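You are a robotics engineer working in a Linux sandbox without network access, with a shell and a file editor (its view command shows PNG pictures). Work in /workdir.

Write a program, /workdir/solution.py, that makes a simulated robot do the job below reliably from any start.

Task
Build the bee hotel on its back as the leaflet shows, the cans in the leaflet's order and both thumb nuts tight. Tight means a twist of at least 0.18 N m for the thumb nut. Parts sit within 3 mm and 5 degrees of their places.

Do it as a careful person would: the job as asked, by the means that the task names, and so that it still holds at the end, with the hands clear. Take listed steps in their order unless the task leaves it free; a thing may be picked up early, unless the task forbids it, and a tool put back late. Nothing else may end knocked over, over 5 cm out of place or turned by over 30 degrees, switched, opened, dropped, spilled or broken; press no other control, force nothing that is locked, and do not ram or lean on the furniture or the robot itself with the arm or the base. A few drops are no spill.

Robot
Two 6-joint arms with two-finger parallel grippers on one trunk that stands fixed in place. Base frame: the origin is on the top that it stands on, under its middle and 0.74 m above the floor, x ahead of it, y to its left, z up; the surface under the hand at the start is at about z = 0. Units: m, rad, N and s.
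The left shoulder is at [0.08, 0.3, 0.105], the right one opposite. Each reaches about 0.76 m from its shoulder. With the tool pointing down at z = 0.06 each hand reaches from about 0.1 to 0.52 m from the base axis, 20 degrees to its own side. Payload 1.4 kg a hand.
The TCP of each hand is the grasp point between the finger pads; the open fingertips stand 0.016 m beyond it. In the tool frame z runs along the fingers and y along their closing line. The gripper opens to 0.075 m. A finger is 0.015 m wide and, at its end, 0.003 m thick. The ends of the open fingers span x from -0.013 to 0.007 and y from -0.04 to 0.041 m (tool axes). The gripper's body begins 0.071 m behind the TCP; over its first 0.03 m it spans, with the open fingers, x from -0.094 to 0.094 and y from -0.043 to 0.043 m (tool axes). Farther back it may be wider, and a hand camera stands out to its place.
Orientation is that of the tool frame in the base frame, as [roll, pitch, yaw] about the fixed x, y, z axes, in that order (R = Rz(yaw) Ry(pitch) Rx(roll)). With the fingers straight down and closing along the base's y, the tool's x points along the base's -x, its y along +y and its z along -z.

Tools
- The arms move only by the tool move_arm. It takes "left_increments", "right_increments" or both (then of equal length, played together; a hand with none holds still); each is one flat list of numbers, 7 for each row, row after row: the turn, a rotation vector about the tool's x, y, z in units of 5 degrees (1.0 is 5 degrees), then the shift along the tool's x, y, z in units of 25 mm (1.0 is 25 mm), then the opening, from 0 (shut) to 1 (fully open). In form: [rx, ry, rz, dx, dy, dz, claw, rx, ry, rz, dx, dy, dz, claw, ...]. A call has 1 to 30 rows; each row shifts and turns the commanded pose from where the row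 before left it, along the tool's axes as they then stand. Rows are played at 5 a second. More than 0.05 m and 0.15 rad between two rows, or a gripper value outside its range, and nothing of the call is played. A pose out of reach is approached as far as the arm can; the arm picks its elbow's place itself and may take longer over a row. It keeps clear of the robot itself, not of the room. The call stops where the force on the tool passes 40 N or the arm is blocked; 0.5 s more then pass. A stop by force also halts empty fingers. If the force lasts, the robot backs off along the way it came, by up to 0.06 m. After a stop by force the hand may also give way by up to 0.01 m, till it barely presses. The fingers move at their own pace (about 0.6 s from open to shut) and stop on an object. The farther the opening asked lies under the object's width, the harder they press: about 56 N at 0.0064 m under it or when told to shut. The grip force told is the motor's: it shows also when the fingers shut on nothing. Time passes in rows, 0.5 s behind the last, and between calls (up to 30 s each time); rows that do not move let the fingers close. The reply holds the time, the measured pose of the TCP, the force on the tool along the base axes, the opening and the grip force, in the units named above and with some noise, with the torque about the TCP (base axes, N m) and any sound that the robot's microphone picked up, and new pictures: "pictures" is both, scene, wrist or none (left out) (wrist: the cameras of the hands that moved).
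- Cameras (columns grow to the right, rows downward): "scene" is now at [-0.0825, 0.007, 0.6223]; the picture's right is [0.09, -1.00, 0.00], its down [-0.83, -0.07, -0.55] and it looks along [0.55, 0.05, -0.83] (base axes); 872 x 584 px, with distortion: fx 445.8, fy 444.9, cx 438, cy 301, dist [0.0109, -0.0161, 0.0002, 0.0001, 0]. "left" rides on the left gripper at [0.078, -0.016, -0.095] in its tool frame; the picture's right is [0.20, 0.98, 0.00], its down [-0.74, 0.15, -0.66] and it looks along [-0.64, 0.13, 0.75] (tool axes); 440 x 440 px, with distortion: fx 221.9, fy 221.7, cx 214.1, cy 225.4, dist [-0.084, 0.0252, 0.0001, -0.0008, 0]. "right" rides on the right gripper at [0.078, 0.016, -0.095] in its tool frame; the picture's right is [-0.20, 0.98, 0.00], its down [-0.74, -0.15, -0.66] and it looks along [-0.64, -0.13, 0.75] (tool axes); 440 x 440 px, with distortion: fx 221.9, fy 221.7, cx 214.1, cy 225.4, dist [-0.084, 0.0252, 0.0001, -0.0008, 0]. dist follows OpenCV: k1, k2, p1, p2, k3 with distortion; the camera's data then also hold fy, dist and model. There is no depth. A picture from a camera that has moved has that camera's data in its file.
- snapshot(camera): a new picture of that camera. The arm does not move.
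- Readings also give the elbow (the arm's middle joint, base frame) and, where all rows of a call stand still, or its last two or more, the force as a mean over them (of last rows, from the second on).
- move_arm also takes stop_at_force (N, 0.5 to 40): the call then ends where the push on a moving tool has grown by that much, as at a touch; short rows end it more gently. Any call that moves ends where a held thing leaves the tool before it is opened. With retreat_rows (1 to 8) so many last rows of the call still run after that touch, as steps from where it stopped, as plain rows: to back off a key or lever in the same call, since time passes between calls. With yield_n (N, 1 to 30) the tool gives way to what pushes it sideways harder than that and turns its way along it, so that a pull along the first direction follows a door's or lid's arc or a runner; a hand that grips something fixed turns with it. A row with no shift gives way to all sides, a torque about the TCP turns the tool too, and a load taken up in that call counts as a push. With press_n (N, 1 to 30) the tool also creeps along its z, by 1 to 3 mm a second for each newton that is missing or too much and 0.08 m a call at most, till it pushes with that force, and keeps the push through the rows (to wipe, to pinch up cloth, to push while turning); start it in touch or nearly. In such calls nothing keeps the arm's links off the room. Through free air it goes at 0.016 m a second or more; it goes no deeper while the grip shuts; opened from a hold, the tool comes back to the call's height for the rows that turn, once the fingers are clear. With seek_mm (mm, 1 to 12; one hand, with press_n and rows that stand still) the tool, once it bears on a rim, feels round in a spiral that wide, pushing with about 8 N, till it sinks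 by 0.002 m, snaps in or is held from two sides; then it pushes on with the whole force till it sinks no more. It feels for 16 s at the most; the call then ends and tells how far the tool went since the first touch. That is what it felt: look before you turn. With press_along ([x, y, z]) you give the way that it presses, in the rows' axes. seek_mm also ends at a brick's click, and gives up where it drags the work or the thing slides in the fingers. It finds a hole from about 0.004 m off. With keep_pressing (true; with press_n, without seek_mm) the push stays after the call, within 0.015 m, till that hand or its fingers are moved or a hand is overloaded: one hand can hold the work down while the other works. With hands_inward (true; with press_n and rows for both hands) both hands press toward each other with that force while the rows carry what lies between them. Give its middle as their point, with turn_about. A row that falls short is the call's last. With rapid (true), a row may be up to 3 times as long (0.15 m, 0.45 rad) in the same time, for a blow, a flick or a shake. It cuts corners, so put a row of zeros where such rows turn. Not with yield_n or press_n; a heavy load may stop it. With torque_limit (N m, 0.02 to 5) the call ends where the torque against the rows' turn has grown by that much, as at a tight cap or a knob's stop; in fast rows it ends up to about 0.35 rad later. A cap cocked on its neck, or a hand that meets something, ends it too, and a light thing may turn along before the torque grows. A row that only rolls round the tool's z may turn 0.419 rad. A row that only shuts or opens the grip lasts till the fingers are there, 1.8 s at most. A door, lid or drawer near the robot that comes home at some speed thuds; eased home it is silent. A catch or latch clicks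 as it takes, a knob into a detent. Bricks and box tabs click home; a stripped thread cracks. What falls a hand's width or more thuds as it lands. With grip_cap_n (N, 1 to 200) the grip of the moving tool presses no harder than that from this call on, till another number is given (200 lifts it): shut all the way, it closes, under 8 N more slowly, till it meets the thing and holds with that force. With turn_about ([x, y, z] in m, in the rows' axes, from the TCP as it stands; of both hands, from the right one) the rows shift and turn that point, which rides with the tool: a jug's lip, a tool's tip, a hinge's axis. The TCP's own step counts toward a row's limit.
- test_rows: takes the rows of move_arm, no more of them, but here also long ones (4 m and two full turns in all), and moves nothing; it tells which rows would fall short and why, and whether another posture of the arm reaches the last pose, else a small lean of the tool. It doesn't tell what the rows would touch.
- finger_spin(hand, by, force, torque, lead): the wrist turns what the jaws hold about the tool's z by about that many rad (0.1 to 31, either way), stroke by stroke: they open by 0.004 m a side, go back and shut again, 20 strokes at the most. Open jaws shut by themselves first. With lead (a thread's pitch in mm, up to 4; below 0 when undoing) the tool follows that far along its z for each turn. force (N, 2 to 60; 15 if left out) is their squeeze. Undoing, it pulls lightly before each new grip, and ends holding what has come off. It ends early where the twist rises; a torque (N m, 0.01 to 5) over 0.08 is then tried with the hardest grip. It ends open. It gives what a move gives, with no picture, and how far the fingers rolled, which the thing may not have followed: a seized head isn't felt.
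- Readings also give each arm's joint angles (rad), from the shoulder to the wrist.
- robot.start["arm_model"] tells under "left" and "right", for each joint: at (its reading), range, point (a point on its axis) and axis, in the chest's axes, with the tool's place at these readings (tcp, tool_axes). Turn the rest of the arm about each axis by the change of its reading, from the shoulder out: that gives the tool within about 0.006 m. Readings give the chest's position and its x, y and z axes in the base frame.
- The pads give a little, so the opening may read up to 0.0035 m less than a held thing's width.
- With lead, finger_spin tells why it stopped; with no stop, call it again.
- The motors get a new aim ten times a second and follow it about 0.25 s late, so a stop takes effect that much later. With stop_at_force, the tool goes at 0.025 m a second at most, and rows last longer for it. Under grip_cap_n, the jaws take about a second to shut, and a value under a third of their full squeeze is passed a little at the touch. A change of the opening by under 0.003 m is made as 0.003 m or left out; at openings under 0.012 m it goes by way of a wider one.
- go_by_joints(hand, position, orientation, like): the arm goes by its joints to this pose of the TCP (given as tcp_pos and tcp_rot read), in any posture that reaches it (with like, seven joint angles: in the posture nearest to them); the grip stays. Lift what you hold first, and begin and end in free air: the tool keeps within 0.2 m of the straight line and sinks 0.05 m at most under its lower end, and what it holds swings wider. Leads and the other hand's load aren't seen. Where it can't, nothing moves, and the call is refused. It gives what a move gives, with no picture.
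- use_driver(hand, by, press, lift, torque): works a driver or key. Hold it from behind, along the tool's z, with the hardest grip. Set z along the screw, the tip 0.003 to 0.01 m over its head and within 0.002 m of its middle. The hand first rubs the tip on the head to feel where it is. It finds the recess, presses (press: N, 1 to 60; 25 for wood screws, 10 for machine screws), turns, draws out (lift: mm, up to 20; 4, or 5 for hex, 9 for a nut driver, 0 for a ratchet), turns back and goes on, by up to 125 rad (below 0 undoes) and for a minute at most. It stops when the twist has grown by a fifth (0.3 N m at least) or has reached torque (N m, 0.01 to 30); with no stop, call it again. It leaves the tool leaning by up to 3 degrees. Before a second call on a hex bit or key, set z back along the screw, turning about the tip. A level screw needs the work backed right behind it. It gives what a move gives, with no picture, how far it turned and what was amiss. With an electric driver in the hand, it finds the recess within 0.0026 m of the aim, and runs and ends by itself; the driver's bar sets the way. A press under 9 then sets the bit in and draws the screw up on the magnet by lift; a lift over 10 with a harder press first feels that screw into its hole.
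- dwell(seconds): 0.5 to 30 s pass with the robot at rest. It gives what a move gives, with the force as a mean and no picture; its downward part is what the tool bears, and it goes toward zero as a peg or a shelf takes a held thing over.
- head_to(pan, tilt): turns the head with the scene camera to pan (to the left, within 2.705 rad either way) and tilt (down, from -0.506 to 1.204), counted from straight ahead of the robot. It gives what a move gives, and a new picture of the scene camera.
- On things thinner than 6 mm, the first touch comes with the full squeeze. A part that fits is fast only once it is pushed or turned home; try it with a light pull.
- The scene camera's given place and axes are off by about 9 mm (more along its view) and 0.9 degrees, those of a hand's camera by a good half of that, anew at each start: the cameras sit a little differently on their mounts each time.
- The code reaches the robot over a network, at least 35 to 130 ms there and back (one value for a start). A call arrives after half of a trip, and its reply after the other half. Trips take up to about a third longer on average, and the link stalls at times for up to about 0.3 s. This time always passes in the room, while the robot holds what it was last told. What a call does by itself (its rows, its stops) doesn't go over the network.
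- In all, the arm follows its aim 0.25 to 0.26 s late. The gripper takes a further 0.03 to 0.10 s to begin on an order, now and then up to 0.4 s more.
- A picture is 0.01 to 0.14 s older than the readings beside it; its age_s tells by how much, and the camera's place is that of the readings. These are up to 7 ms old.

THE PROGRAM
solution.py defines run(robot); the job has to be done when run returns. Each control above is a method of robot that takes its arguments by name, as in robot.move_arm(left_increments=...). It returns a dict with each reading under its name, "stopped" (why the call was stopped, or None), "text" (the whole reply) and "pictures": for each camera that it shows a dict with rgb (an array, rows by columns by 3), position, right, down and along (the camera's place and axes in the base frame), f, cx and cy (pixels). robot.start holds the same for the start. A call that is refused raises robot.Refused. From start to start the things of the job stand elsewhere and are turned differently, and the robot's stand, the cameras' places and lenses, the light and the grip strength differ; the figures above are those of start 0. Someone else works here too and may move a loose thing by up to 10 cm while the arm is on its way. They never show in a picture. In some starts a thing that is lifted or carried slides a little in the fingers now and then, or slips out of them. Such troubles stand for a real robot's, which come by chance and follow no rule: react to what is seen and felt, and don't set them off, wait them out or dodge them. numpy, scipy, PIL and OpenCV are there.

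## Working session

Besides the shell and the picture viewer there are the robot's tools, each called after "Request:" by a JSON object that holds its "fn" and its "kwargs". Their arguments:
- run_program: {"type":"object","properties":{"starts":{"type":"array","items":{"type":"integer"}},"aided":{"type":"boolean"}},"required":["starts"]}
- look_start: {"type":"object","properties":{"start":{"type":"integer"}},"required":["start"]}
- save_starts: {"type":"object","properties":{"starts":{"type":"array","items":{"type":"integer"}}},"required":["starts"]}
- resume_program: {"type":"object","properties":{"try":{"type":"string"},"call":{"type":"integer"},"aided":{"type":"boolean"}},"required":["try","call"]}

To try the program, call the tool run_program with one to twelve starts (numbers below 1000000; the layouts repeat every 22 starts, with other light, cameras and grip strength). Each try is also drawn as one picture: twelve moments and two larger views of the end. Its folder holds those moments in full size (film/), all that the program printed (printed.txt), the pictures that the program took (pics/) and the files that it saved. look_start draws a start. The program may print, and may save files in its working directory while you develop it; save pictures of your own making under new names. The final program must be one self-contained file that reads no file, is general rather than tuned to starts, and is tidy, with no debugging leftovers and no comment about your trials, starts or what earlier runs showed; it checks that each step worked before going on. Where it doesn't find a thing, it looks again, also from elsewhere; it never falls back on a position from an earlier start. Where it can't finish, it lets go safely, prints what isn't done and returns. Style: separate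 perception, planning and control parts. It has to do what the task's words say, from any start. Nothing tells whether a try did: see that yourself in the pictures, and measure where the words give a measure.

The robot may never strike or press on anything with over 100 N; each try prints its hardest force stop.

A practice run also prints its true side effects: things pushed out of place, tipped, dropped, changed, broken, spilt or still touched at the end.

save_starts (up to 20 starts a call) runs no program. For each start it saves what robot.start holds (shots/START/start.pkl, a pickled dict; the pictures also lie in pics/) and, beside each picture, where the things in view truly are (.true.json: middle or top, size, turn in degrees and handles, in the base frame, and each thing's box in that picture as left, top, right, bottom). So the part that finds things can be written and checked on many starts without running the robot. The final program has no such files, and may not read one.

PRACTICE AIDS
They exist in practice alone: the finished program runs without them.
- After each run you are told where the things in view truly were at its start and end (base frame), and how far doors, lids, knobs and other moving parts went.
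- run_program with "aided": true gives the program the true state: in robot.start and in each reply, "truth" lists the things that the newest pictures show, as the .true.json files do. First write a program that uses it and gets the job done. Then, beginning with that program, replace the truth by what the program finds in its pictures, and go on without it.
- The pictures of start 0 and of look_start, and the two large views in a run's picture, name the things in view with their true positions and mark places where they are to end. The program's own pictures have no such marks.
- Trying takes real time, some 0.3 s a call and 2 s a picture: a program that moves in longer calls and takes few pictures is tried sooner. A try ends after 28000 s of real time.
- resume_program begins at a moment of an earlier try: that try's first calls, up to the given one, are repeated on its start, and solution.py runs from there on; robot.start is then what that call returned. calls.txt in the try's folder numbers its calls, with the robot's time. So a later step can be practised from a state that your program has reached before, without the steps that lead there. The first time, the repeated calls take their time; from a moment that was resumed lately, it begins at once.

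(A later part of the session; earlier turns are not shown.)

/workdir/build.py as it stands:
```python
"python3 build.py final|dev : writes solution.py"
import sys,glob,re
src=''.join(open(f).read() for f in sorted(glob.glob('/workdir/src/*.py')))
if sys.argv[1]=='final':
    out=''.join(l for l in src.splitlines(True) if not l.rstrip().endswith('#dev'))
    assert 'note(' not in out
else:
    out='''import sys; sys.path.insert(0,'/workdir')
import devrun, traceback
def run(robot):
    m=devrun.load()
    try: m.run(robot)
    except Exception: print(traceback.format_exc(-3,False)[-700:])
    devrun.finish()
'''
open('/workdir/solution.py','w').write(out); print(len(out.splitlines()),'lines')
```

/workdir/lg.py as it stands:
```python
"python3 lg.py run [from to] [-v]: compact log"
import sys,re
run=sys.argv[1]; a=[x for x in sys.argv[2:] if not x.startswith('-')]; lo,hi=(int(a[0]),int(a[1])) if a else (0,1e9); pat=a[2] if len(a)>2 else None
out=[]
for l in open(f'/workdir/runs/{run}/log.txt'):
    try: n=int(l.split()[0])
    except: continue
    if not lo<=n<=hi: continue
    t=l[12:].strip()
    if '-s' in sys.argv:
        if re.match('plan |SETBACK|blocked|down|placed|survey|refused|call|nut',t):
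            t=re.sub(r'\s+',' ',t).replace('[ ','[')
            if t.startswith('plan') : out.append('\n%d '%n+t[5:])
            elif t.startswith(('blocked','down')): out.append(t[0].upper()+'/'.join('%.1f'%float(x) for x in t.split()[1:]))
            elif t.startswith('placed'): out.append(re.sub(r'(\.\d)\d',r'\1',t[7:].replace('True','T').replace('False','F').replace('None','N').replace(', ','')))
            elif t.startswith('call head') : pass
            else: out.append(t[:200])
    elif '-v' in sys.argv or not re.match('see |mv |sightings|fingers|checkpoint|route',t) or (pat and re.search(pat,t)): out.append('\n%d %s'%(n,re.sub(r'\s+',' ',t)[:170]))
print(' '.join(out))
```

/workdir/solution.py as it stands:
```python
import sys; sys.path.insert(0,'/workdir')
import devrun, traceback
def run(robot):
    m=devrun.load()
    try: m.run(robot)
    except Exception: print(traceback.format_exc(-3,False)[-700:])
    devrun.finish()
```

```bash
cd /workdir; cat src/b_things.py; python3 build.py dev
```

```text
# ======================================================================================
# The kit. A thing's origin is the middle of its foot; the frame's x points to the gable.
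# ======================================================================================

FLOOR, POCKET, SHELF, WALL, STUD_TOP = 10.0, 26.3, 42.5, 56.0, 76.8     # heights in the frame
SLOTS = (-54.8, 11.2)
CORK_HOLES = ((33.9, 53.9), (33.9, -53.9))
LOG_HOLE = (45.8, 0.0)
STUDS = ((87.3, 45.0), (87.3, -45.0))
CAN_SPOTS = ((-86.8, 55.8), (-86.8, 0.0), (-86.8, -55.8))   # left to right, as the leaflet draws them
BLOCK_HOLES = [(x * 13.45, y * 21.0) for x in (1, -1) for y in (3, 1, -1, -3)]
RACK_HOLES = [(x * 21.0, y * 22.0, 6.0) for x in (1, -1) for y in (3, 1, -1, -3)]
STAND_SLOTS = [(-26.0, 0.0, 8.0), (26.0, 0.0, 8.0)]
ROOF_THICKNESS = 14.0
THREAD, THREAD_PITCH, THREAD_MOUTH = 5.7, 1.0, 1.9      # a nut's way down its stud, and how far it sinks before that
BLOCK_SPOT, BLOCK_HOLE_DEPTH = (-21.8, 0.0), 40.0
CAN_COLOURS = ("red", "yellow", "blue")
TURN_STEP = 15 * DEG


def frame_shape():
    shape = Shape()
    outer = np.array([(-126.5, -97), (58.2, -97), (126, 0), (58.2, 97), (-126.5, 97)])
    inner = np.array([(-114.8, -84.8), (51.7, -84.8), (111.5, 0), (51.7, 84.8), (-114.8, 84.8)])
    for i in range(5):
        shape.add_slab([outer[i - 1], outer[i], inner[i], inner[i - 1]], 0, WALL, "cedar", 45)
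    shape.add_slab(inner, 0, FLOOR, "cedar", 45)
    shape.add_slab(rectangle(16.5, 74, -70.3, 70.3), 0, SHELF, "cedar", 45)
    shape.add_walls(outer, 1.5, WALL)
    shape.add_path(inner[1:4], WALL)
    shape.add_path(inner[[4, 0]], WALL)
    shape.add_line((74, -45, SHELF), (74, 45, SHELF))
    for side in (-1, 1):
        cheeks = [slot + half for slot in SLOTS for half in (-4.35, 4.35)]
        notches = zip(np.repeat(cheeks, 2), side * np.array([84.8, 89.8, 89.8, 84.8] * 2))
        shape.add_path([(-114.8, side * 84.8), *notches, (51.7, side * 84.8)], WALL)
        for x in cheeks:
            shape.add_line((x, side * 84.8, FLOOR), (x, side * 84.8, WALL), 0.5)
        shape.add_line((16.5, side * 70.3, SHELF), (55, side * 70.3, SHELF))
    for centre, radius in zip((*CORK_HOLES, LOG_HOLE), (10.95, 10.95, 23.65)):
        shape.add_ring(centre, radius, SHELF)
    for stud in STUDS:
        shape.add_rod(3.05, WALL, STUD_TOP, None, centre=stud, end_weights=(0, 1))
    return shape


def box_shape(depth, length, height, paint, **options):
    shape = Shape()
    shape.add_box(depth, length, height, paint, **options)
    return shape


def block_shape():
    shape = box_shape(56.2, 168, 62, "pine", foot=1.5)
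    for hole in BLOCK_HOLES:
        shape.add_hole(hole, 8.47, 62)
    return shape


def cane_shape():
    shape = Shape()
    shape.add_rod(7.88, 1.2, 72, "bamboo", end_weights=(1, 0))
    shape.add_ring((0, 0), 7.4, 71.6)
    shape.add_ring((0, 0), 4.85, 72, 0.25, dark=1)
    return shape


def can_shape(colour):
    shape = Shape()
    shape.add_rod(26.2, 1.5, 72, colour, "reeds", end_weights=(0.6, 0))
    shape.add_ring((0, 0), 25.0, 72, dark=1)
    return shape


def cork_shape():
    shape = Shape()
    shape.add_rod(10.35, 2, 45, "cork")
    shape.add_hole((0, 0), 2.5, 45)
    return shape


def log_shape():
    shape = Shape()
    shape.add_rod(22.8, 3.5, 54, "bark", "pine")
    shape.add_hole((0, 0), 2.8, 54)
    return shape


def roof_shape():
    shape = Shape()
    outline = np.array([(52.1, 0), (-23.4, 107.8), (-55.2, 107.8), (20.3, 0), (-55.2, -107.8), (-23.4, -107.8)])
    shape.add_slab(outline[:4], 0, ROOF_THICKNESS, "green")
    shape.add_slab(outline[[3, 4, 5, 0]], 0, ROOF_THICKNESS, "green")
    shape.add_walls(outline, 0, ROOF_THICKNESS, 0.6)
    for _, y in STUDS:
        shape.add_hole((0, y), 3.3, ROOF_THICKNESS)
    return shape


def nut_shape():
    shape = Shape()
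    shape.add_rod(12.95, 5.2, 14, "brass")
    shape.add_hole((0, 0), 3.0, 14)
    return shape


def on_leaflet(places):
    """Points of the leaning A3 sheet, given as (to the left of its middle, up from its foot)."""
    places = np.asarray(places, float)
    return places[..., :1] * (0, 1, 0) + places[..., 1:] * (math.sin(30 * DEG), 0, math.cos(30 * DEG)) + 2 * UP


def leaflet_shape():
    shape, facing = Shape(), (-math.cos(30 * DEG), 0, math.sin(30 * DEG))
    sheet = on_leaflet(rectangle(-210, 210, 0, 298))
    shape.solids.append(Solid(np.vstack([sheet, sheet * (1, 1, 0) + (5, 0, 0)])))
    outlines = [rectangle(-210, 210, 0, 298)[[0, 1, 2, 3, 0]],
                [(134, 62), (139, 35), (139, 26), (87, 12), (66, 53)], [(-73, 53), (-73, 10), (-124, 10), (-124, 53)],
                [(-71, 58), (-99, 79), (-127, 58)]]
    steps = [(y, z) for y in (151, 50, -50, -151) for z in (219, 131)]
    outlines += [np.add(step, [(16, 21), (32, -10), (32, -20), (-14, -31), (-29, 1)]) for step in steps]
    for corners in map(on_leaflet, outlines):
        for start, end in zip(corners, corners[1:]):
            shape.add_line(start, end)
    for centre in [*steps, (102, 47), (-99, 40)]:
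        shape.add_spots(on_leaflet(np.add(centre, [(-16, 8), (20, -15), (-8, -20), (2, 15)])), facing, "print")
        shape.add_spots(on_leaflet(np.add(centre, [(-42, 0), (41, 12), (25, -31), (-35, -22)])), facing, "paper")
    shape.add_spots(on_leaflet([(y, 286) for y in range(-190, 40, 40)] + [(185, 30), (0, 30), (-185, 30)]), facing, "paper")
    shape.add_spots(on_leaflet([(118, 78), (90, 83), (69, 65), (-78, 61), (-99, 74), (-120, 61)]), facing, "green")
    return shape


@dataclass(eq=False)
class Kind:
    name: str
    shape: Shape
    period: float = 0.0         # the turn after which it looks the same; 0 for a round thing
    count: int = 1
    least: tuple = (0.5, 0.55)  # the colour score and the edge score at which it counts as found
    contents: tuple = ()        # (kind, place) of what stands in it at first
    width: float = 0.0          # between the fingers
    depth: float = 0.0          # how far the fingertips reach below its top
    mass: float = 0.0           # kg
    lead_in: float = 2.0        # how far off sideways it still finds its seat
    holds: tuple = ((0.0, 0.0, 0.0),)   # where to grip it: x, y and the heading along the fingers' faces
    twist: float = 0.0          # how far it is turned in its seat before it is let go

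    @property
    def height(self):
        return self.shape.corners()[:, 2].max()

    @property
    def foot(self):
        """The corners of its foot; just the middle for a round thing."""
        corners = self.shape.corners()
        return corners[corners[:, 2] < 0.1] if self.period else np.zeros((1, 3))

    def turns(self):
        """The turns about its axis that leave it the same."""
        return level_poses([(0, 0, yaw) for yaw in np.arange(0, 2 * math.pi - 1e-6, self.period or TURN_STEP)])


DIVIDER = Kind("divider", box_shape(8.1, 177.6, 45, "pine", foot=0.7), math.pi, 2, (0.4, 0.5),
               width=8.1, depth=11.5, mass=0.035, lead_in=1.0, holds=((0, 0, 90 * DEG),))
BLOCK = Kind("block", block_shape(), math.pi, 1, (0.5, 0.66), width=56.2, depth=14, mass=0.25, holds=((0, 0, 90 * DEG),))
CANE = Kind("cane", cane_shape(), 0, 8, width=15.7, depth=15, mass=0.008, lead_in=1.6)
CANS = {colour: Kind(f"{colour} can", can_shape(colour), 0, 1, (0.45, 0.58), width=52.4, depth=20, mass=0.06)
        for colour in CAN_COLOURS}
CORK = Kind("cork", cork_shape(), 0, 2, (0.65, 0.55), width=20.7, depth=11, mass=0.004)
LOG = Kind("log", log_shape(), 0, 1, (0.55, 0.6), width=45.6, depth=18, mass=0.05)
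ROOF = Kind("roof", roof_shape(), 2 * math.pi, 1, (0.42, 0.6), width=26.0, depth=11.5, mass=0.05, lead_in=1.0,
            holds=tuple((36.2 - 0.7 * y, side * y, side * -55 * DEG + back)
                        for y in (24, 70) for side in (-1, 1) for back in (0, math.pi)))
NUT = Kind("thumb nut", nut_shape(), 0, 2, (0.6, 0.6), width=25.9, depth=10.5, mass=0.03, lead_in=0.8, twist=30 * DEG)
FRAME = Kind("frame", frame_shape(), 2 * math.pi, 1, (0.5, 0.6))
LEAFLET = Kind("leaflet", leaflet_shape(), 2 * math.pi, 1, (0.4, 0.45))
RACK = Kind("rack", box_shape(80, 180, 26, "grey"), math.pi, 1, (0.45, 0.55), tuple((CANE, hole) for hole in RACK_HOLES))
STAND = Kind("stand", box_shape(90, 100, 22, "grey", pitch=12), math.pi, 1, (0.33, 0.48),
             tuple((DIVIDER, slot) for slot in STAND_SLOTS))
ON_THE_TABLE = (FRAME, LEAFLET, RACK, BLOCK, STAND, ROOF, *CANS.values(), LOG, NUT, CORK)


# ======================================================================================
# The robot's body. The gripper is given in the tool's axes, x towards its camera.
# ======================================================================================

HANDS = ("left", "right")
FINGERTIP = 16.0
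FULL_OPENING, FULL_GRIP = 75.0, 200
FIXTURES = [Solid.prism(circle(56, 12), 0, 45), Solid.prism(circle(32, 12, (-10, 0)), 0, 400),
            *(Solid.prism(rectangle(24, 96, y - 102, y + 102), 0, 6) for y in (-300, 300)),
            *(Solid.prism(circle(50, 12, (60, y)), 0, 140) for y in (-300, 300))]


def other_hand(hand):
    return HANDS[1 - HANDS.index(hand)]


@functools.lru_cache(maxsize=None)
def gripper_solids(opening):
    """Two tips, two finger roots, the rail, the motor and the camera."""
    def finger(side, sections):
        return Solid([(x, side * (opening / 2 + y), z) for z, back, thickness in sections
                      for x, y in ((7.5, 0), (7.5, thickness), (back, 0), (back, thickness / 2))])

    tips = [finger(side, [(FINGERTIP, -5, 2.8), (-13.5, -30, 7.6)]) for side in (-1, 1)]
    roots = [finger(side, [(-13.5, -30, 7.6), (-52, -64, 25), (-71, -70, 25)]) for side in (-1, 1)]
    return (*tips, *roots, Solid.prism(rectangle(-94, 5, -50, 50), -101, -69),
            Solid.prism(circle(36, 8, (-44, 0)), -200, -100),
            Solid([(x, y, z) for y in (-40, 40) for x, z in ((58, -75), (94, -85), (100, -118), (-10, -135), (-10, -100))]))


def finger_shape(hand, opening):
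    """The edges by which a hand's camera sees its own fingers."""
    shape, near = Shape(), -1 if hand == "left" else 1
    for side, outer, inner in (
            (near, [(6.6, 2.8, 14), (6.7, 7.6, -13.4), (6.7, 25.2, -55.6), (6.4, 25.3, -63.8)], (-0.6, 2.5)),
            (-near, [(6.6, 3.0, 14), (7.1, 7.4, -13.7), (6.7, 23.1, -50.3), (5.3, 24.7, -63.3)], (-0.3, 2.5))):
        for path in (outer, [(-6.0, inner[0], 12), (-52.8, inner[1], -40)]):
            corners = (np.array(path) + (0, opening / 2, 0)) * (1, side, 1)
            for start, end in zip(corners, corners[1:]):
                shape.add_line(start, end)
    return shape


def arm_solids(linkage):
    """Hulls round the links at their home pose, each with the number of the joint that carries it."""
    def hull(*balls):
        ball = np.vstack([at_height(circle(1, 8), 0), at_height(circle(0.65, 4), 0.9), at_height(circle(0.65, 4), -0.9)])
        return Solid(np.vstack([centre + radius * ball for centre, radius in balls]))

    foot, shoulder, elbow, knuckle, yaw, _ = linkage.pivots
    back = unit(np.cross(knuckle - elbow, linkage.axes[2]))
    return [(0, hull((foot - 35 * UP, 48), (foot, 48), (shoulder, 48))), (1, hull((shoulder, 40), (elbow, 44))),
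            (2, hull((elbow, 52), (elbow + 60 * back + 0.25 * (knuckle - elbow), 52))),
            (2, hull((elbow + 60 * back + 0.25 * (knuckle - elbow), 44), (knuckle + 25 * back, 50))),
            (3, hull((knuckle, 44), (yaw, 38)))]
7 lines
```

Request:
{"fn": "run_program", "kwargs": {"starts": [6,11]}}

```text
start 6: the program ran to its end; ended at 1311 s after 918 calls; force stops 0; side effects: none; picture: runs/024_start6/film.png
truly, at the start (base frame, m): bee hotel frame middle [0.298, 0.262, 0.039], turned -90.0 degrees; divider board middle [0.427, 0.468, 0.031], turned -93.0 degrees; divider board middle [0.479, 0.466, 0.031], turned -93.0 degrees; cane block middle [0.326, 0.489, 0.031], turned -95.0 degrees; bamboo cane middle [0.312, 0.027, 0.042], turned -88.0 degrees; bamboo cane middle [0.354, 0.029, 0.042], turned -88.0 degrees; bamboo cane middle [0.314, -0.017, 0.042], turned -88.0 degrees; bamboo cane middle [0.356, -0.015, 0.042], turned -88.0 degrees; bamboo cane middle [0.316, -0.061, 0.042], turned -88.0 degrees; bamboo cane middle [0.358, -0.059, 0.042], turned -88.0 degrees; bamboo cane middle [0.318, -0.105, 0.042], turned -88.0 degrees; bamboo cane middle [0.36, -0.103, 0.042], turned -88.0 degrees; nesting can middle [0.099, 0.096, 0.036], turned -177.0 degrees; nesting can middle [0.195, 0.607, 0.036], turned -20.0 degrees; nesting can middle [0.183, 0.423, 0.036], turned -116.0 degrees; drilled log middle [0.231, -0.06, 0.027], turned -122.0 degrees
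truly, at the end (base frame, m): bee hotel frame middle [0.296, 0.263, 0.039], turned -90.0 degrees; divider board middle [0.307, 0.264, 0.033], turned 90.0 degrees; divider board middle [0.241, 0.264, 0.033], turned -90.0 degrees; cane block middle [0.274, 0.263, 0.041], turned 90.0 degrees; bamboo cane middle [0.287, 0.284, 0.068], turned -45.0 degrees; bamboo cane middle [0.288, 0.201, 0.068], turned -75.0 degrees; bamboo cane middle [0.261, 0.201, 0.068], turned -15.0 degrees; bamboo cane middle [0.26, 0.326, 0.068], turned -45.0 degrees; bamboo cane middle [0.261, 0.285, 0.068], turned -30.0 degrees; bamboo cane middle [0.287, 0.326, 0.068], turned -30.0 degrees; bamboo cane middle [0.261, 0.242, 0.068], turned -45.0 degrees; bamboo cane middle [0.287, 0.242, 0.068], turned -45.0 degrees; nesting can middle [0.209, 0.319, 0.046], turned -24.0 degrees; nesting can middle [0.209, 0.264, 0.046], turned -140.0 degrees; nesting can middle [0.209, 0.209, 0.046], turned 64.0 degrees; drilled log middle [0.342, 0.263, 0.053], turned -77.0 degrees
Trying again: the blue can has moved.
Trying again: the fingers do not get down beside the blue can.
Trying again: the fingers do not get down beside the thumb nut.
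Trying again: the fingers do not get down beside the thumb nut.
The bee hotel is built, and both thumb nuts are tight.
calls 893 clock 1310.7 real 1335 cpu 66

start 11: the program ran to its end; ended at 1267 s after 872 calls; force stops 0; side effects: none; picture: runs/024_start11/film.png
truly, at the start (base frame, m): bee hotel frame middle [0.316, 0.143, 0.039], turned -93.0 degrees; divider board middle [0.427, 0.415, 0.031], turned -99.0 degrees; divider board middle [0.478, 0.407, 0.031], turned -99.0 degrees; cane block middle [0.309, 0.437, 0.031], turned 99.0 degrees; bamboo cane middle [0.203, -0.019, 0.042], turned -116.0 degrees; bamboo cane middle [0.241, -0.037, 0.042], turned -116.0 degrees; bamboo cane middle [0.184, -0.059, 0.042], turned -116.0 degrees; bamboo cane middle [0.221, -0.077, 0.042], turned -116.0 degrees; bamboo cane middle [0.164, -0.098, 0.042], turned -116.0 degrees; bamboo cane middle [0.202, -0.116, 0.042], turned -116.0 degrees; bamboo cane middle [0.145, -0.138, 0.042], turned -116.0 degrees; bamboo cane middle [0.183, -0.156, 0.042], turned -116.0 degrees; nesting can middle [0.237, 0.297, 0.036], turned 14.0 degrees; nesting can middle [0.151, 0.388, 0.036], turned 110.0 degrees; nesting can middle [0.059, 0.442, 0.036], turned 5.0 degrees; drilled log middle [0.313, -0.011, 0.027], turned 170.0 degrees
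truly, at the end (base frame, m): bee hotel frame middle [0.315, 0.145, 0.039], turned -93.0 degrees; divider board middle [0.326, 0.145, 0.033], turned 87.0 degrees; divider board middle [0.26, 0.148, 0.033], turned -93.0 degrees; cane block middle [0.293, 0.146, 0.041], turned -93.0 degrees; bamboo cane middle [0.31, 0.207, 0.068], turned -63.0 degrees; bamboo cane middle [0.283, 0.209, 0.068], turned -78.0 degrees; bamboo cane middle [0.307, 0.166, 0.068], turned -78.0 degrees; bamboo cane middle [0.276, 0.084, 0.068], turned -78.0 degrees; bamboo cane middle [0.303, 0.082, 0.068], turned -93.0 degrees; bamboo cane middle [0.306, 0.124, 0.068], turned -48.0 degrees; bamboo cane middle [0.278, 0.125, 0.068], turned -47.0 degrees; bamboo cane middle [0.281, 0.167, 0.068], turned -78.0 degrees; nesting can middle [0.23, 0.205, 0.046], turned -4.0 degrees; nesting can middle [0.228, 0.15, 0.046], turned -13.0 degrees; nesting can middle [0.225, 0.094, 0.046], turned -163.0 degrees; drilled log middle [0.361, 0.143, 0.053], turned -178.0 degrees
Trying again: the roof has slipped out.
The bee hotel is built, and both thumb nuts are tight.
calls 871 clock 1267.3 real 1364 cpu 62
```

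View /workdir/runs/024_start6/film.png

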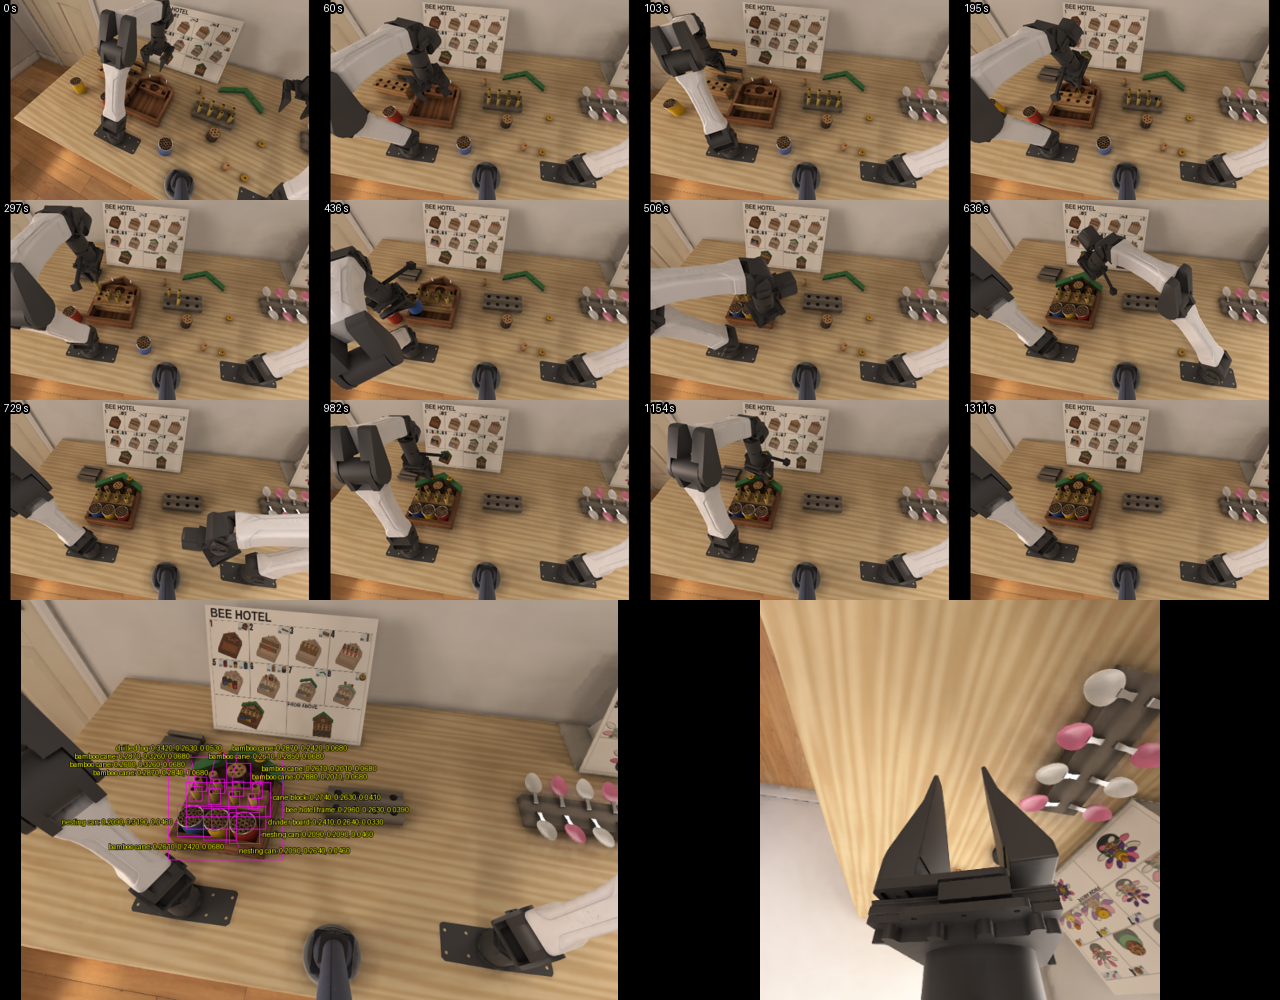

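```bash
cd /workdir; python3 lg.py 024_start6 -s; ls runs/024_start6 runs/024_start6/film
```

```text
survey ['blue', 'yellow', 'red'] [] 
24 divider left 0.75 direct call move_arm {'left_increments': 2, 'grip_cap_n': 200} {} [2.1, 0.1, 0.0] [-0.07, 0.02, -0.03] 0.0073 D1.6/1.8 [TT] [-0.0 -0.2 -0.1 -0.6 0.6 0.9] 
51 divider left 1.38 direct call move_arm {'left_increments': 2, 'grip_cap_n': 200} {} [0.7, 0.1, 2.3] [-0.04, 0.02, -0.04] 0.0073 D3.3/3.4 [TT] [0.1 0.3 -0.3 0.9 -0.4 1.9] 
81 block left 1.24 direct call move_arm {'left_increments': 2, 'grip_cap_n': 200} {} [1.3, 0.2, 3.6] [-0.01, 0.15, -0.08] 0.0554 D0.6/0.6 [TT] [-0.1 0.0 -0.0 -0.7 -0.1 0.2] 
109 cane left 1.31 direct call move_arm {'left_increments': 2, 'grip_cap_n': 200} {} [-1.2, 1.6, -0.5] [-0.01, 0.02, -0.01] 0.0145 D-1.5/-1.5 [TTT] [0.7 0.4 0.0 -0.3 1.5 -0.4] 
140 cane left 1.31 direct call move_arm {'left_increments': 2, 'grip_cap_n': 200} {} [-0.1, -0.5, -0.3] [0.0, 0.02, -0.02] 0.0149 D0.3/0.3 [TTT] [-0.0 -0.1 -0.0 0.1 0.7 0.1] 
166 cane left 0.86 direct call move_arm {'left_increments': 2, 'grip_cap_n': 200} {} [-0.1, 1.8, 0.5] [0.01, 0.0, -0.01] 0.0145 D0.6/0.6 [TTT] [0.1 0.0 0.0 -0.4 0.6 0.3] 
193 cane left 1.00 direct call move_arm {'left_increments': 2, 'grip_cap_n': 200} {} [0.6, -1.4, -0.3] [0.04, 0.01, -0.01] 0.0145 D0.8/0.8 [TTT] [-0.1 -0.1 -0.0 0.5 -0.3 0.8] 
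221 cane left 0.86 direct call move_arm {'left_increments': 2, 'grip_cap_n': 200} {} [0.1, -1.5, -0.5] [0.02, -0.01, -0.01] 0.0145 D0.7/0.7 [TTT] [0.1 0.0 0.0 -0.1 0.3 0.5] 
247 cane left 0.86 direct call move_arm {'left_increments': 2, 'grip_cap_n': 200} {} [0.1, 1.2, 2.4] [0.02, 0.02, -0.03] 0.0145 D1.0/1.0 [TTT] [0.0 -0.1 -0.0 0.5 0.5 0.8] 
273 cane left 0.69 direct call move_arm {'left_increments': 2, 'grip_cap_n': 200} {} [0.5, -1.0, 2.2] [0.03, 0.05, 0.02] 0.0145 D-0.3/-0.3 [TTT] [0.5 -0.0 -0. -1.0 0.0 0.2] 
301 cane left 1.10 direct call move_arm {'left_increments': 2, 'grip_cap_n': 200} {} [-0.9, -0.3, 2.6] [0.0, 0.02, 0.02] 0.0145 D1.9/1.9 [TTT] [0.0 -0.2 -0.0 -0.3 -0.3 2.0] 
326 blue can left 3.54 direct SETBACK the blue can has moved 
332 blue can left 4.15 direct call move_arm {'left_increments': 25} {'left hand out of reach, approached as far as the arm can': "row 23 (row 23: the arm would meet the robot's body; short by 0.003 m and 0.017 rad)"} [-0.9, 0.7, 0 refused it found no way there; nothing moved call move_arm {'left_increments': 2} {'left hand out of reach, approached as far as the arm can': "row 1 (row 1: the arm would meet the robot's body; short by 0.032 m and 0.087 rad)"} [-0.4, 0.8, 0.4] refused it found no way there; nothing moved call move_arm {'left_increments': 2} {'left hand out of reach, approached as far as the arm can': "row 1 (row 1: the arm would meet the robot's body; short by 0.036 m and 0.087 rad)"} [-0.6, 0.1, 0.0] refused it found no way there; nothing moved call move_arm {'left_increments': 2} {'left hand out of reach, approached as far as the arm can': "row 1 (row 1: the arm would meet the robot's body; short by 0.034 m and 0.087 rad)"} [-0.7, -0.1, 0.6 refused it found no way there; nothing moved call move_arm {'left_increments':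 2} {'left hand out of reach, approached as far as the arm can': "row 1 (row 1: the arm would meet the robot's body; short by 0.035 m and 0.087 rad)"} [-0.2, 0.5, 0.9] call move_arm {'left_increments': 11} {'left hand out of reach, approached as far as the arm can': "row 1 (row 1: the arm would meet the robot's body; short by 0.018 m and 0.052 rad)"} [-1.1, -0.4, 0. refused it found no way there; nothing moved call move_arm {'left_increments': 3} {'left hand out of reach, approached as far as the arm can': "row 1 (row 1: the arm would meet the robot's body; short by 0.032 m and 0.052 rad)"} [0.3, 0.2, 0.6]  refused it found no way there; nothing moved call move_arm {'left_increments': 3} {'left hand out of reach, approached as far as the arm can': "row 1 (row 1: the arm would meet the robot's body; short by 0.032 m and 0.052 rad)"} [0.1, 0.1, 0.2]  refused it found no way there; nothing moved call move_arm {'left_increments': 3} {'left hand out of reach, approached as far as the arm can': "row 1 (row 1: the arm would meet the robot's body; short by 0.032 m and 0.052 rad)"} [-0.6, 0.5, 0.1] SETBACK the fingers do not get down beside the blue can 
344 blue can left 4.77 direct call move_arm {'left_increments': 2, 'grip_cap_n': 200} {} [0.5, -0.7, 2.1] [0.04, 0.0, -0.03] 0.0521 refused it found no way there; nothing moved refused it found no way there; nothing moved refused it found no way there; nothing moved D0.4/0.4 [TT] [0.2 0.4 -0.2 0.8 0.5 -0.6] 
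374 yellow can left 4.92 direct call move_arm {'left_increments': 2, 'grip_cap_n': 200} {} [-0.5, -0.2, 0.4] [0.0, -0.03, 0.03] 0.0515 D-0.5/-0.5 [TT] [-0.1 0.2 0.1 -0.2 -0.2 -0.6] 
403 red can left 5.47 direct call move_arm {'left_increments': 2, 'grip_cap_n': 200} {} [0.6, -0.2, 2.6] [0.02, 0.03, -0.03] 0.0521 D0.2/0.2 [TT] [-0.1 0.0 0.1 0.9 -1.4 -0.6] 
432 cork left 0.11 direct call move_arm {'left_increments': 2, 'grip_cap_n': 200} {} [-0.2, -0.7, 1.5] [0.02, 0.01, 0.01] 0.0195 D0.9/0.9 [TT] [-0.0 0.0 -0.0 -0.1 0.7 1.3] 
457 cork left 0.09 direct call move_arm {'left_increments': 2, 'grip_cap_n': 200} {} [2.7, -1.7, 1.8] [0.01, 0.0, -0.03] 0.0195 D0.0/0.0 [TT] [0.1 0.0 0.1 0.1 0.4 0.1] 
482 log left 2.00 direct call move_arm {'left_increments': 2, 'grip_cap_n': 200} {} [-0.8, 0.4, -0.5] [0.02, -0.01, -0.01] 0.0446 D0.1/0.1 [TT] [1.0 0.7 0.0 0.3 -0.3 -2.4] 
508 roof right 4.11 direct call move_arm {'right_increments': 2, 'grip_cap_n': 200} {} [-0.5, -0.2, 1.6] [-0.05, 0.04, -0.04] 0.0251 B-0.3/3.8 D-0.9/0.5 [TT] [-0.2 -0.4 0.2 -0.1 -0.0 0.1] 
548 thumb nut left 4.86 direct call move_arm {'left_increments': 9} {'left hand out of reach, approached as far as the arm can': "row 9 (row 9: the arm would meet the robot's body; short by 0.009 m and 0.017 rad)"} [1.1, 1.4, -1.0] refused it found no way there; nothing moved call move_arm {'left_increments': 1} {'left hand out of reach, approached as far as the arm can': "row 1 (row 1: the arm would meet the robot's body; short by 0.032 m and 0.035 rad)"} [-0.6, 2.1, -0.4 refused it found no way there; nothing moved call move_arm {'left_increments': 1} {'left hand out of reach, approached as far as the arm can': "row 1 (row 1: the arm would meet the robot's body; short by 0.04 m and 0.052 rad)"} [0.3, 1.0, -1.1]  refused it found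 no way there; nothing moved call move_arm {'left_increments': 1} {'left hand out of reach, approached as far as the arm can': "row 1 (row 1: the arm would meet the robot's body; short by 0.042 m and 0.052 rad)"} [0.5, 2.0, 0.4]  refused it found no way there; nothing moved call move_arm {'left_increments': 1} {'left hand out of reach, approached as far as the arm can': "row 1 (row 1: the arm would meet the robot's body; short by 0.045 m and 0.052 rad)"} [0.0, 0.5, -0.4] call move_arm {'left_increments': 5} {'left hand out of reach, approached as far as the arm can': "row 1 (row 1: the arm would meet the robot's body; short by 0.027 m and 0.035 rad)"} [0.5, 0.1, 0.4]  refused it found no way there; nothing moved call move_arm {'left_increments': 2} {'left hand out of reach, approached as far as the arm can': "row 1 (row 1: the arm would meet the robot's body; short by 0.03 m and 0.035 rad)"} [0.2, 0.1, 0.8] [ refused it found no way there; nothing moved call move_arm {'left_increments': 2} {'left hand out of reach, approached as far as the arm can': "row 1 (row 1: the arm would meet the robot's body; short by 0.031 m and 0.035 rad)"} [0.4, 1.5, 0.2]  refused it found no way there; nothing moved call move_arm {'left_increments': 2} {'left hand out of reach, approached as far as the arm can': "row 1 (row 1: the arm would meet the robot's body; short by 0.03 m and 0.035 rad)"} [0.1, 0.8, 0.6] [ SETBACK the fingers do not get down beside the thumb nut 
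565 thumb nut left 2.76 direct call move_arm {'left_increments': 2, 'grip_cap_n': 200} {} [1.8, -2.7, 0.4] [-0.01, -0.03, 0.02] 0.0241 nut on 4.03 2.09 B2.1/2.1 nut on 0.98 0.85 nut pull 0.19 1.04 [FT] [-0.1 0. 0.1 -2.0 4.3 1.4] 
605 thumb nut right 6.36 relay call move_arm {'right_increments': 14} {'right hand out of reach, approached as far as the arm can': "row 10 (row 10: the arm would meet the robot's body; short by 0.003 m and 0.052 rad)"} [1.4, 0.0,  refused it found no way there; nothing moved call move_arm {'right_increments': 2} {'right hand out of reach, approached as far as the arm can': "row 1 (row 1: the arm would meet the robot's body; short by 0.016 m and 0.14 rad)"} [-0.2, 0.2, 0.0 refused it found no way there; nothing moved call move_arm {'right_increments': 3} {'right hand out of reach, approached as far as the arm can': "row 1 (row 1: the arm would meet the robot's body; short by 0.011 m and 0.105 rad)"} [0.6, 0.4, 0.7 refused it found no way there; nothing moved call move_arm {'right_increments': 3} {'right hand out of reach, approached as far as the arm can': "row 1 (row 1: the arm would meet the robot's body; short by 0.011 m and 0.105 rad)"} [0.1, 0.7, -0. refused it found no way there; nothing moved call move_arm {'right_increments': 3} {'right hand out of reach, approached as far as the arm can': "row 1 (row 1: the arm would meet the robot's body; short by 0.011 m and 0.105 rad)"} [0.4, -0.3, 0. call move_arm {'right_increments': 6} {'right hand out of reach, approached as far as the arm can': "row 1 (row 1: the arm would meet the robot's body; short by 0.012 m and 0.087 rad)"} [0.2, -0.6, -0 refused it found no way there; nothing moved call move_arm {'right_increments': 3} {'right hand out of reach, approached as far as the arm can': "row 1 (row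 1: the arm would meet the robot's body; short by 0.016 m and 0.105 rad)"} [0.7, -0.3, 0. refused it found no way there; nothing moved call move_arm {'right_increments': 3} {'right hand out of reach, approached as far as the arm can': "row 1 (row 1: the arm would meet the robot's body; short by 0.015 m and 0.105 rad)"} [0.7, -0.4, 0. refused it found no way there; nothing moved call move_arm {'right_increments': 3} {'right hand out of reach, approached as far as the arm can': "row 1 (row 1: the arm would meet the robot's body; short by 0.016 m and 0.105 rad)"} [0.0, 0.0, -0. SETBACK the fingers do not get down beside the thumb nut 
621 thumb nut right 7.15 relay call move_arm {'right_increments': 30} {'right hand out of reach, approached as far as the arm can': "row 9 (row 9: the arm would meet the robot's body; short by 0.002 m and 0.052 rad)"} [0.2, 1.1, 0. refused it found no way there; nothing moved call move_arm {'right_increments': 15} {'right hand out of reach, approached as far as the arm can': "row 1 (row 1: the arm would meet the robot's body; short by 0.004 m and 0.122 rad)"} [-0.3, -0.2,  call move_arm {'right_increments': 2, 'grip_cap_n': 200} {} [-1.0, 0.4, -0.2] [0.01, 0.02, -0.01] 0.0244 D0.4/0.4 [T] [-0. -0. -0.0 1.1 -1.3 -0. ] 
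646 thumb nut left 0.52 direct call move_arm {'left_increments': 2, 'grip_cap_n': 200} {} [0.2, -1.6, 2.3] [0.02, 0.0, -0.05] 0.0248 nut on 0.49 0.14 nut pull 0.80 0.38 [TT] [0.0 -0.2 0.0 0.3 -0.1 0.5] nut sweep left 0.00 180.00 call move_arm {'left_increments': 2, 'grip_cap_n': 11} {} [0.7, 0.5, 2.0] [0.0, 0.07, -0.03] 0.0251 nut stroke 5.24 -0.00 call move_arm {'left_increments': 2, 'grip_cap_n': 11} {} [-1.4, -1.1, 0.1] [0.0, -0.01, 0.01] 0.0251 nut stroke 4.66 0.08 call move_arm {'left_increments': 2, 'grip_cap_n': 11} {} [-1.8, -0.8, -0.5] [0.06, 0.01, 0.0] 0.0248 nut stroke 4.26 0.04 call move_arm {'left_increments': 2, 'grip_cap_n': 11} {} [0.3, -0.2, 0.1] [0.03, 0.07, -0.04] 0.0248 nut stroke 3.91 0.01 call move_arm {'left_increments': 2, 'grip_cap_n': 11} {} [-0.5, 0.2, -0.1] [0.03, -0.11, 0.01] 0.0248 nut stroke 3.62 0.07 call move_arm {'left_increments': 2, 'grip_cap_n': 11} {} [-1.1, -0.8, 0.1] [-0.02, 0.05, 0.01] 0.0248 nut stroke 3.16 0.03 call move_arm {'left_increments': 2, 'grip_cap_n': 11} {} [0.0, -1.2, 0.5] [0.0, 0.04, 0.0] 0.0248 nut stroke 2.64 0.06 call move_arm {'left_increments': 2, 'grip_cap_n': 11} {} [-1.8, -0.4, -0.3] [-0.01, -0.01, 0.0] 0.0248 nut stroke 2.02 0.03 call move_arm {'left_increments': 2, 'grip_cap_n': 11} {} [-1.4, -1.2, 0.3] [0.02, -0.01, 0.06] 0.0248 nut stroke 1.55 0.04 call move_arm {'left_increments': 2, 'grip_cap_n': 11} {} [-1.0, -1.4, 0.4] [0.01, 0.05, 0.0] 0.0248 nut stroke 1.09 0.04 call move_arm {'left_increments': 2, 'grip_cap_n': 11} {} [-0.5, -0.5, -0.5] [0.05, 0.05, 0.03] 0.0248 nut stroke 0.69 0.09 call move_arm {'left_increments': 2, 'grip_cap_n': 11} {} [-0.6, -1.3, 1.1] [0.03, 0.01, 0.01] 0.0248 nut stroke 0.23 0.09 call move_arm {'left_increments': 2, 'grip_cap_n': 11} {} [-1.1, -0.8, 0.2] [0.03, 0.03, 0.0] 0.0254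 nut stroke 0.00 0.17 call move_arm {'left_increments': 2, 'grip_cap_n': 200} {} [-0.1, -1.2, 0.9] [0.04, -0.07, -0.03] 0.0248 nut torque 0.32 nut torque 0.26 nut torque 0.24 nut torque 0.20 nut torque 0.21 nut torque 0.20 nut torque 0.37 nut torque 0.39 nut torque 0.47 call move_arm {'left_increments': 2, 'grip_cap_n': 200} {} [-1.0, 0.0, -0.9] [0.0, -0.03, 0.05] 0.036 nut done True 0.61 nut sweep left 0.00 180.00 call move_arm {'left_increments': 2, 'grip_cap_n': 11} {} [1.7, -0.2, 1.2] [0.05, 0.05, -0.07] 0.0257 nut stroke 7.18 0.03 call move_arm {'left_increments': 2, 'grip_cap_n': 11} {} [-0.1, 0.8, 0.0] [0.0, -0.01, -0.03] 0.0254 nut stroke 6.67 0.05 call move_arm {'left_increments': 2, 'grip_cap_n': 11} {} [-1.2, -0.5, -0.1] [0.02, -0.05, 0.02] 0.0251 nut stroke 6.10 0.05 call move_arm {'left_increments': 2, 'grip_cap_n': 11} {} [-1.6, -0.6, 0.9] [-0.02, 0.0, 0.0] 0.0251 nut stroke 5.60 0.05 call move_arm {'left_increments': 2, 'grip_cap_n': 11} {} [-1.5, 0.6, -0.7] [-0.01, -0.06, -0.01] 0.0251 nut stroke 5.17 0.03 call move_arm {'left_increments': 2, 'grip_cap_n': 11} {} [0.8, 0.1, -0.1] [0.0, -0.02, -0.05] 0.0251 nut stroke 4.76 0.04 call move_arm {'left_increments': 2, 'grip_cap_n': 11} {} [-1.4, 1.1, 0.6] [-0.02, 0.05, -0.03] 0.0248 nut stroke 4.26 0.04 call move_arm {'left_increments': 2, 'grip_cap_n': 11} {} [-1.3, 1.3, 0.0] [0.02, 0.0, 0.02] 0.0248 nut stroke 3.68 0.07 call move_arm {'left_increments': 2, 'grip_cap_n': 11} {} [-0.4, 0.0, 0.8] [-0.02, -0.04, 0.0] 0.0248 nut stroke 3.21 0.03 call move_arm {'left_increments': 2, 'grip_cap_n': 11} {} [-0.9, 1.3, -0.3] [-0.02, 0.01, 0.04] 0.0248 nut stroke 2.65 0.02 call move_arm {'left_increments': 2, 'grip_cap_n': 11} {} [-1.2, 1.3, -1.0] [-0.06, -0.04, 0.0] 0.0248 nut stroke 2.12 0.06 call move_arm {'left_increments':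 2, 'grip_cap_n': 11} {} [-0.1, -0.5, -0.7] [0.07, -0.01, -0.01] 0.0248 nut stroke 1.76 0.17 call move_arm {'left_increments': 2, 'grip_cap_n': 11} {} [-1.2, 0.6, 0.0] [-0.02, -0.04, 0.02] 0.0251 nut stroke 1.33 0.12 call move_arm {'left_increments': 2, 'grip_cap_n': 11} {} [-0.7, -0.1, 0.3] [0.03, -0.02, 0.02] 0.0251 nut stroke 1.04 0.15 call move_arm {'left_increments': 2, 'grip_cap_n': 11} {} [-0.9, -0.2, 0.4] [-0.05, -0.01, -0.02] 0.0251 nut stroke 0.99 0.17 call move_arm {'left_increments': 2, 'grip_cap_n': 11} {} [-0.7, 0.2, 0.3] [0.01, -0.02, 0.06] 0.0251 nut stroke 0.88 0.12 call move_arm {'left_increments': 2, 'grip_cap_n': 11} {} [-2.1, 1.7, -0.3] [-0.03, 0.0, 0.07] 0.0251 nut stroke 0.89 0.05 call move_arm {'left_increments': 2, 'grip_cap_n': 200} {} [-1.1, 0.3, -0.5] [0.1, 0.11, 0.04] 0.0244 nut torque 0.44 nut torque 0.39 nut torque 0.52 call move_arm {'left_increments': 2, 'grip_cap_n': 200} {} [-0.9, -0.3, -1.0] [-0.01, 0.02, 0.04] 0.0353 nut done True 2.12
runs/024_start6:
all.py
calls.txt
cp
film
film.png
log.txt
ov
pics
printed.txt
record.pkl
solution.py

runs/024_start6/film:
00_0s.png
01_60s.png
02_103s.png
03_195s.png
04_297s.png
05_436s.png
06_506s.png
07_636s.png
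08_729s.png
09_982s.png
10_1154s.png
11_1311s.png
```

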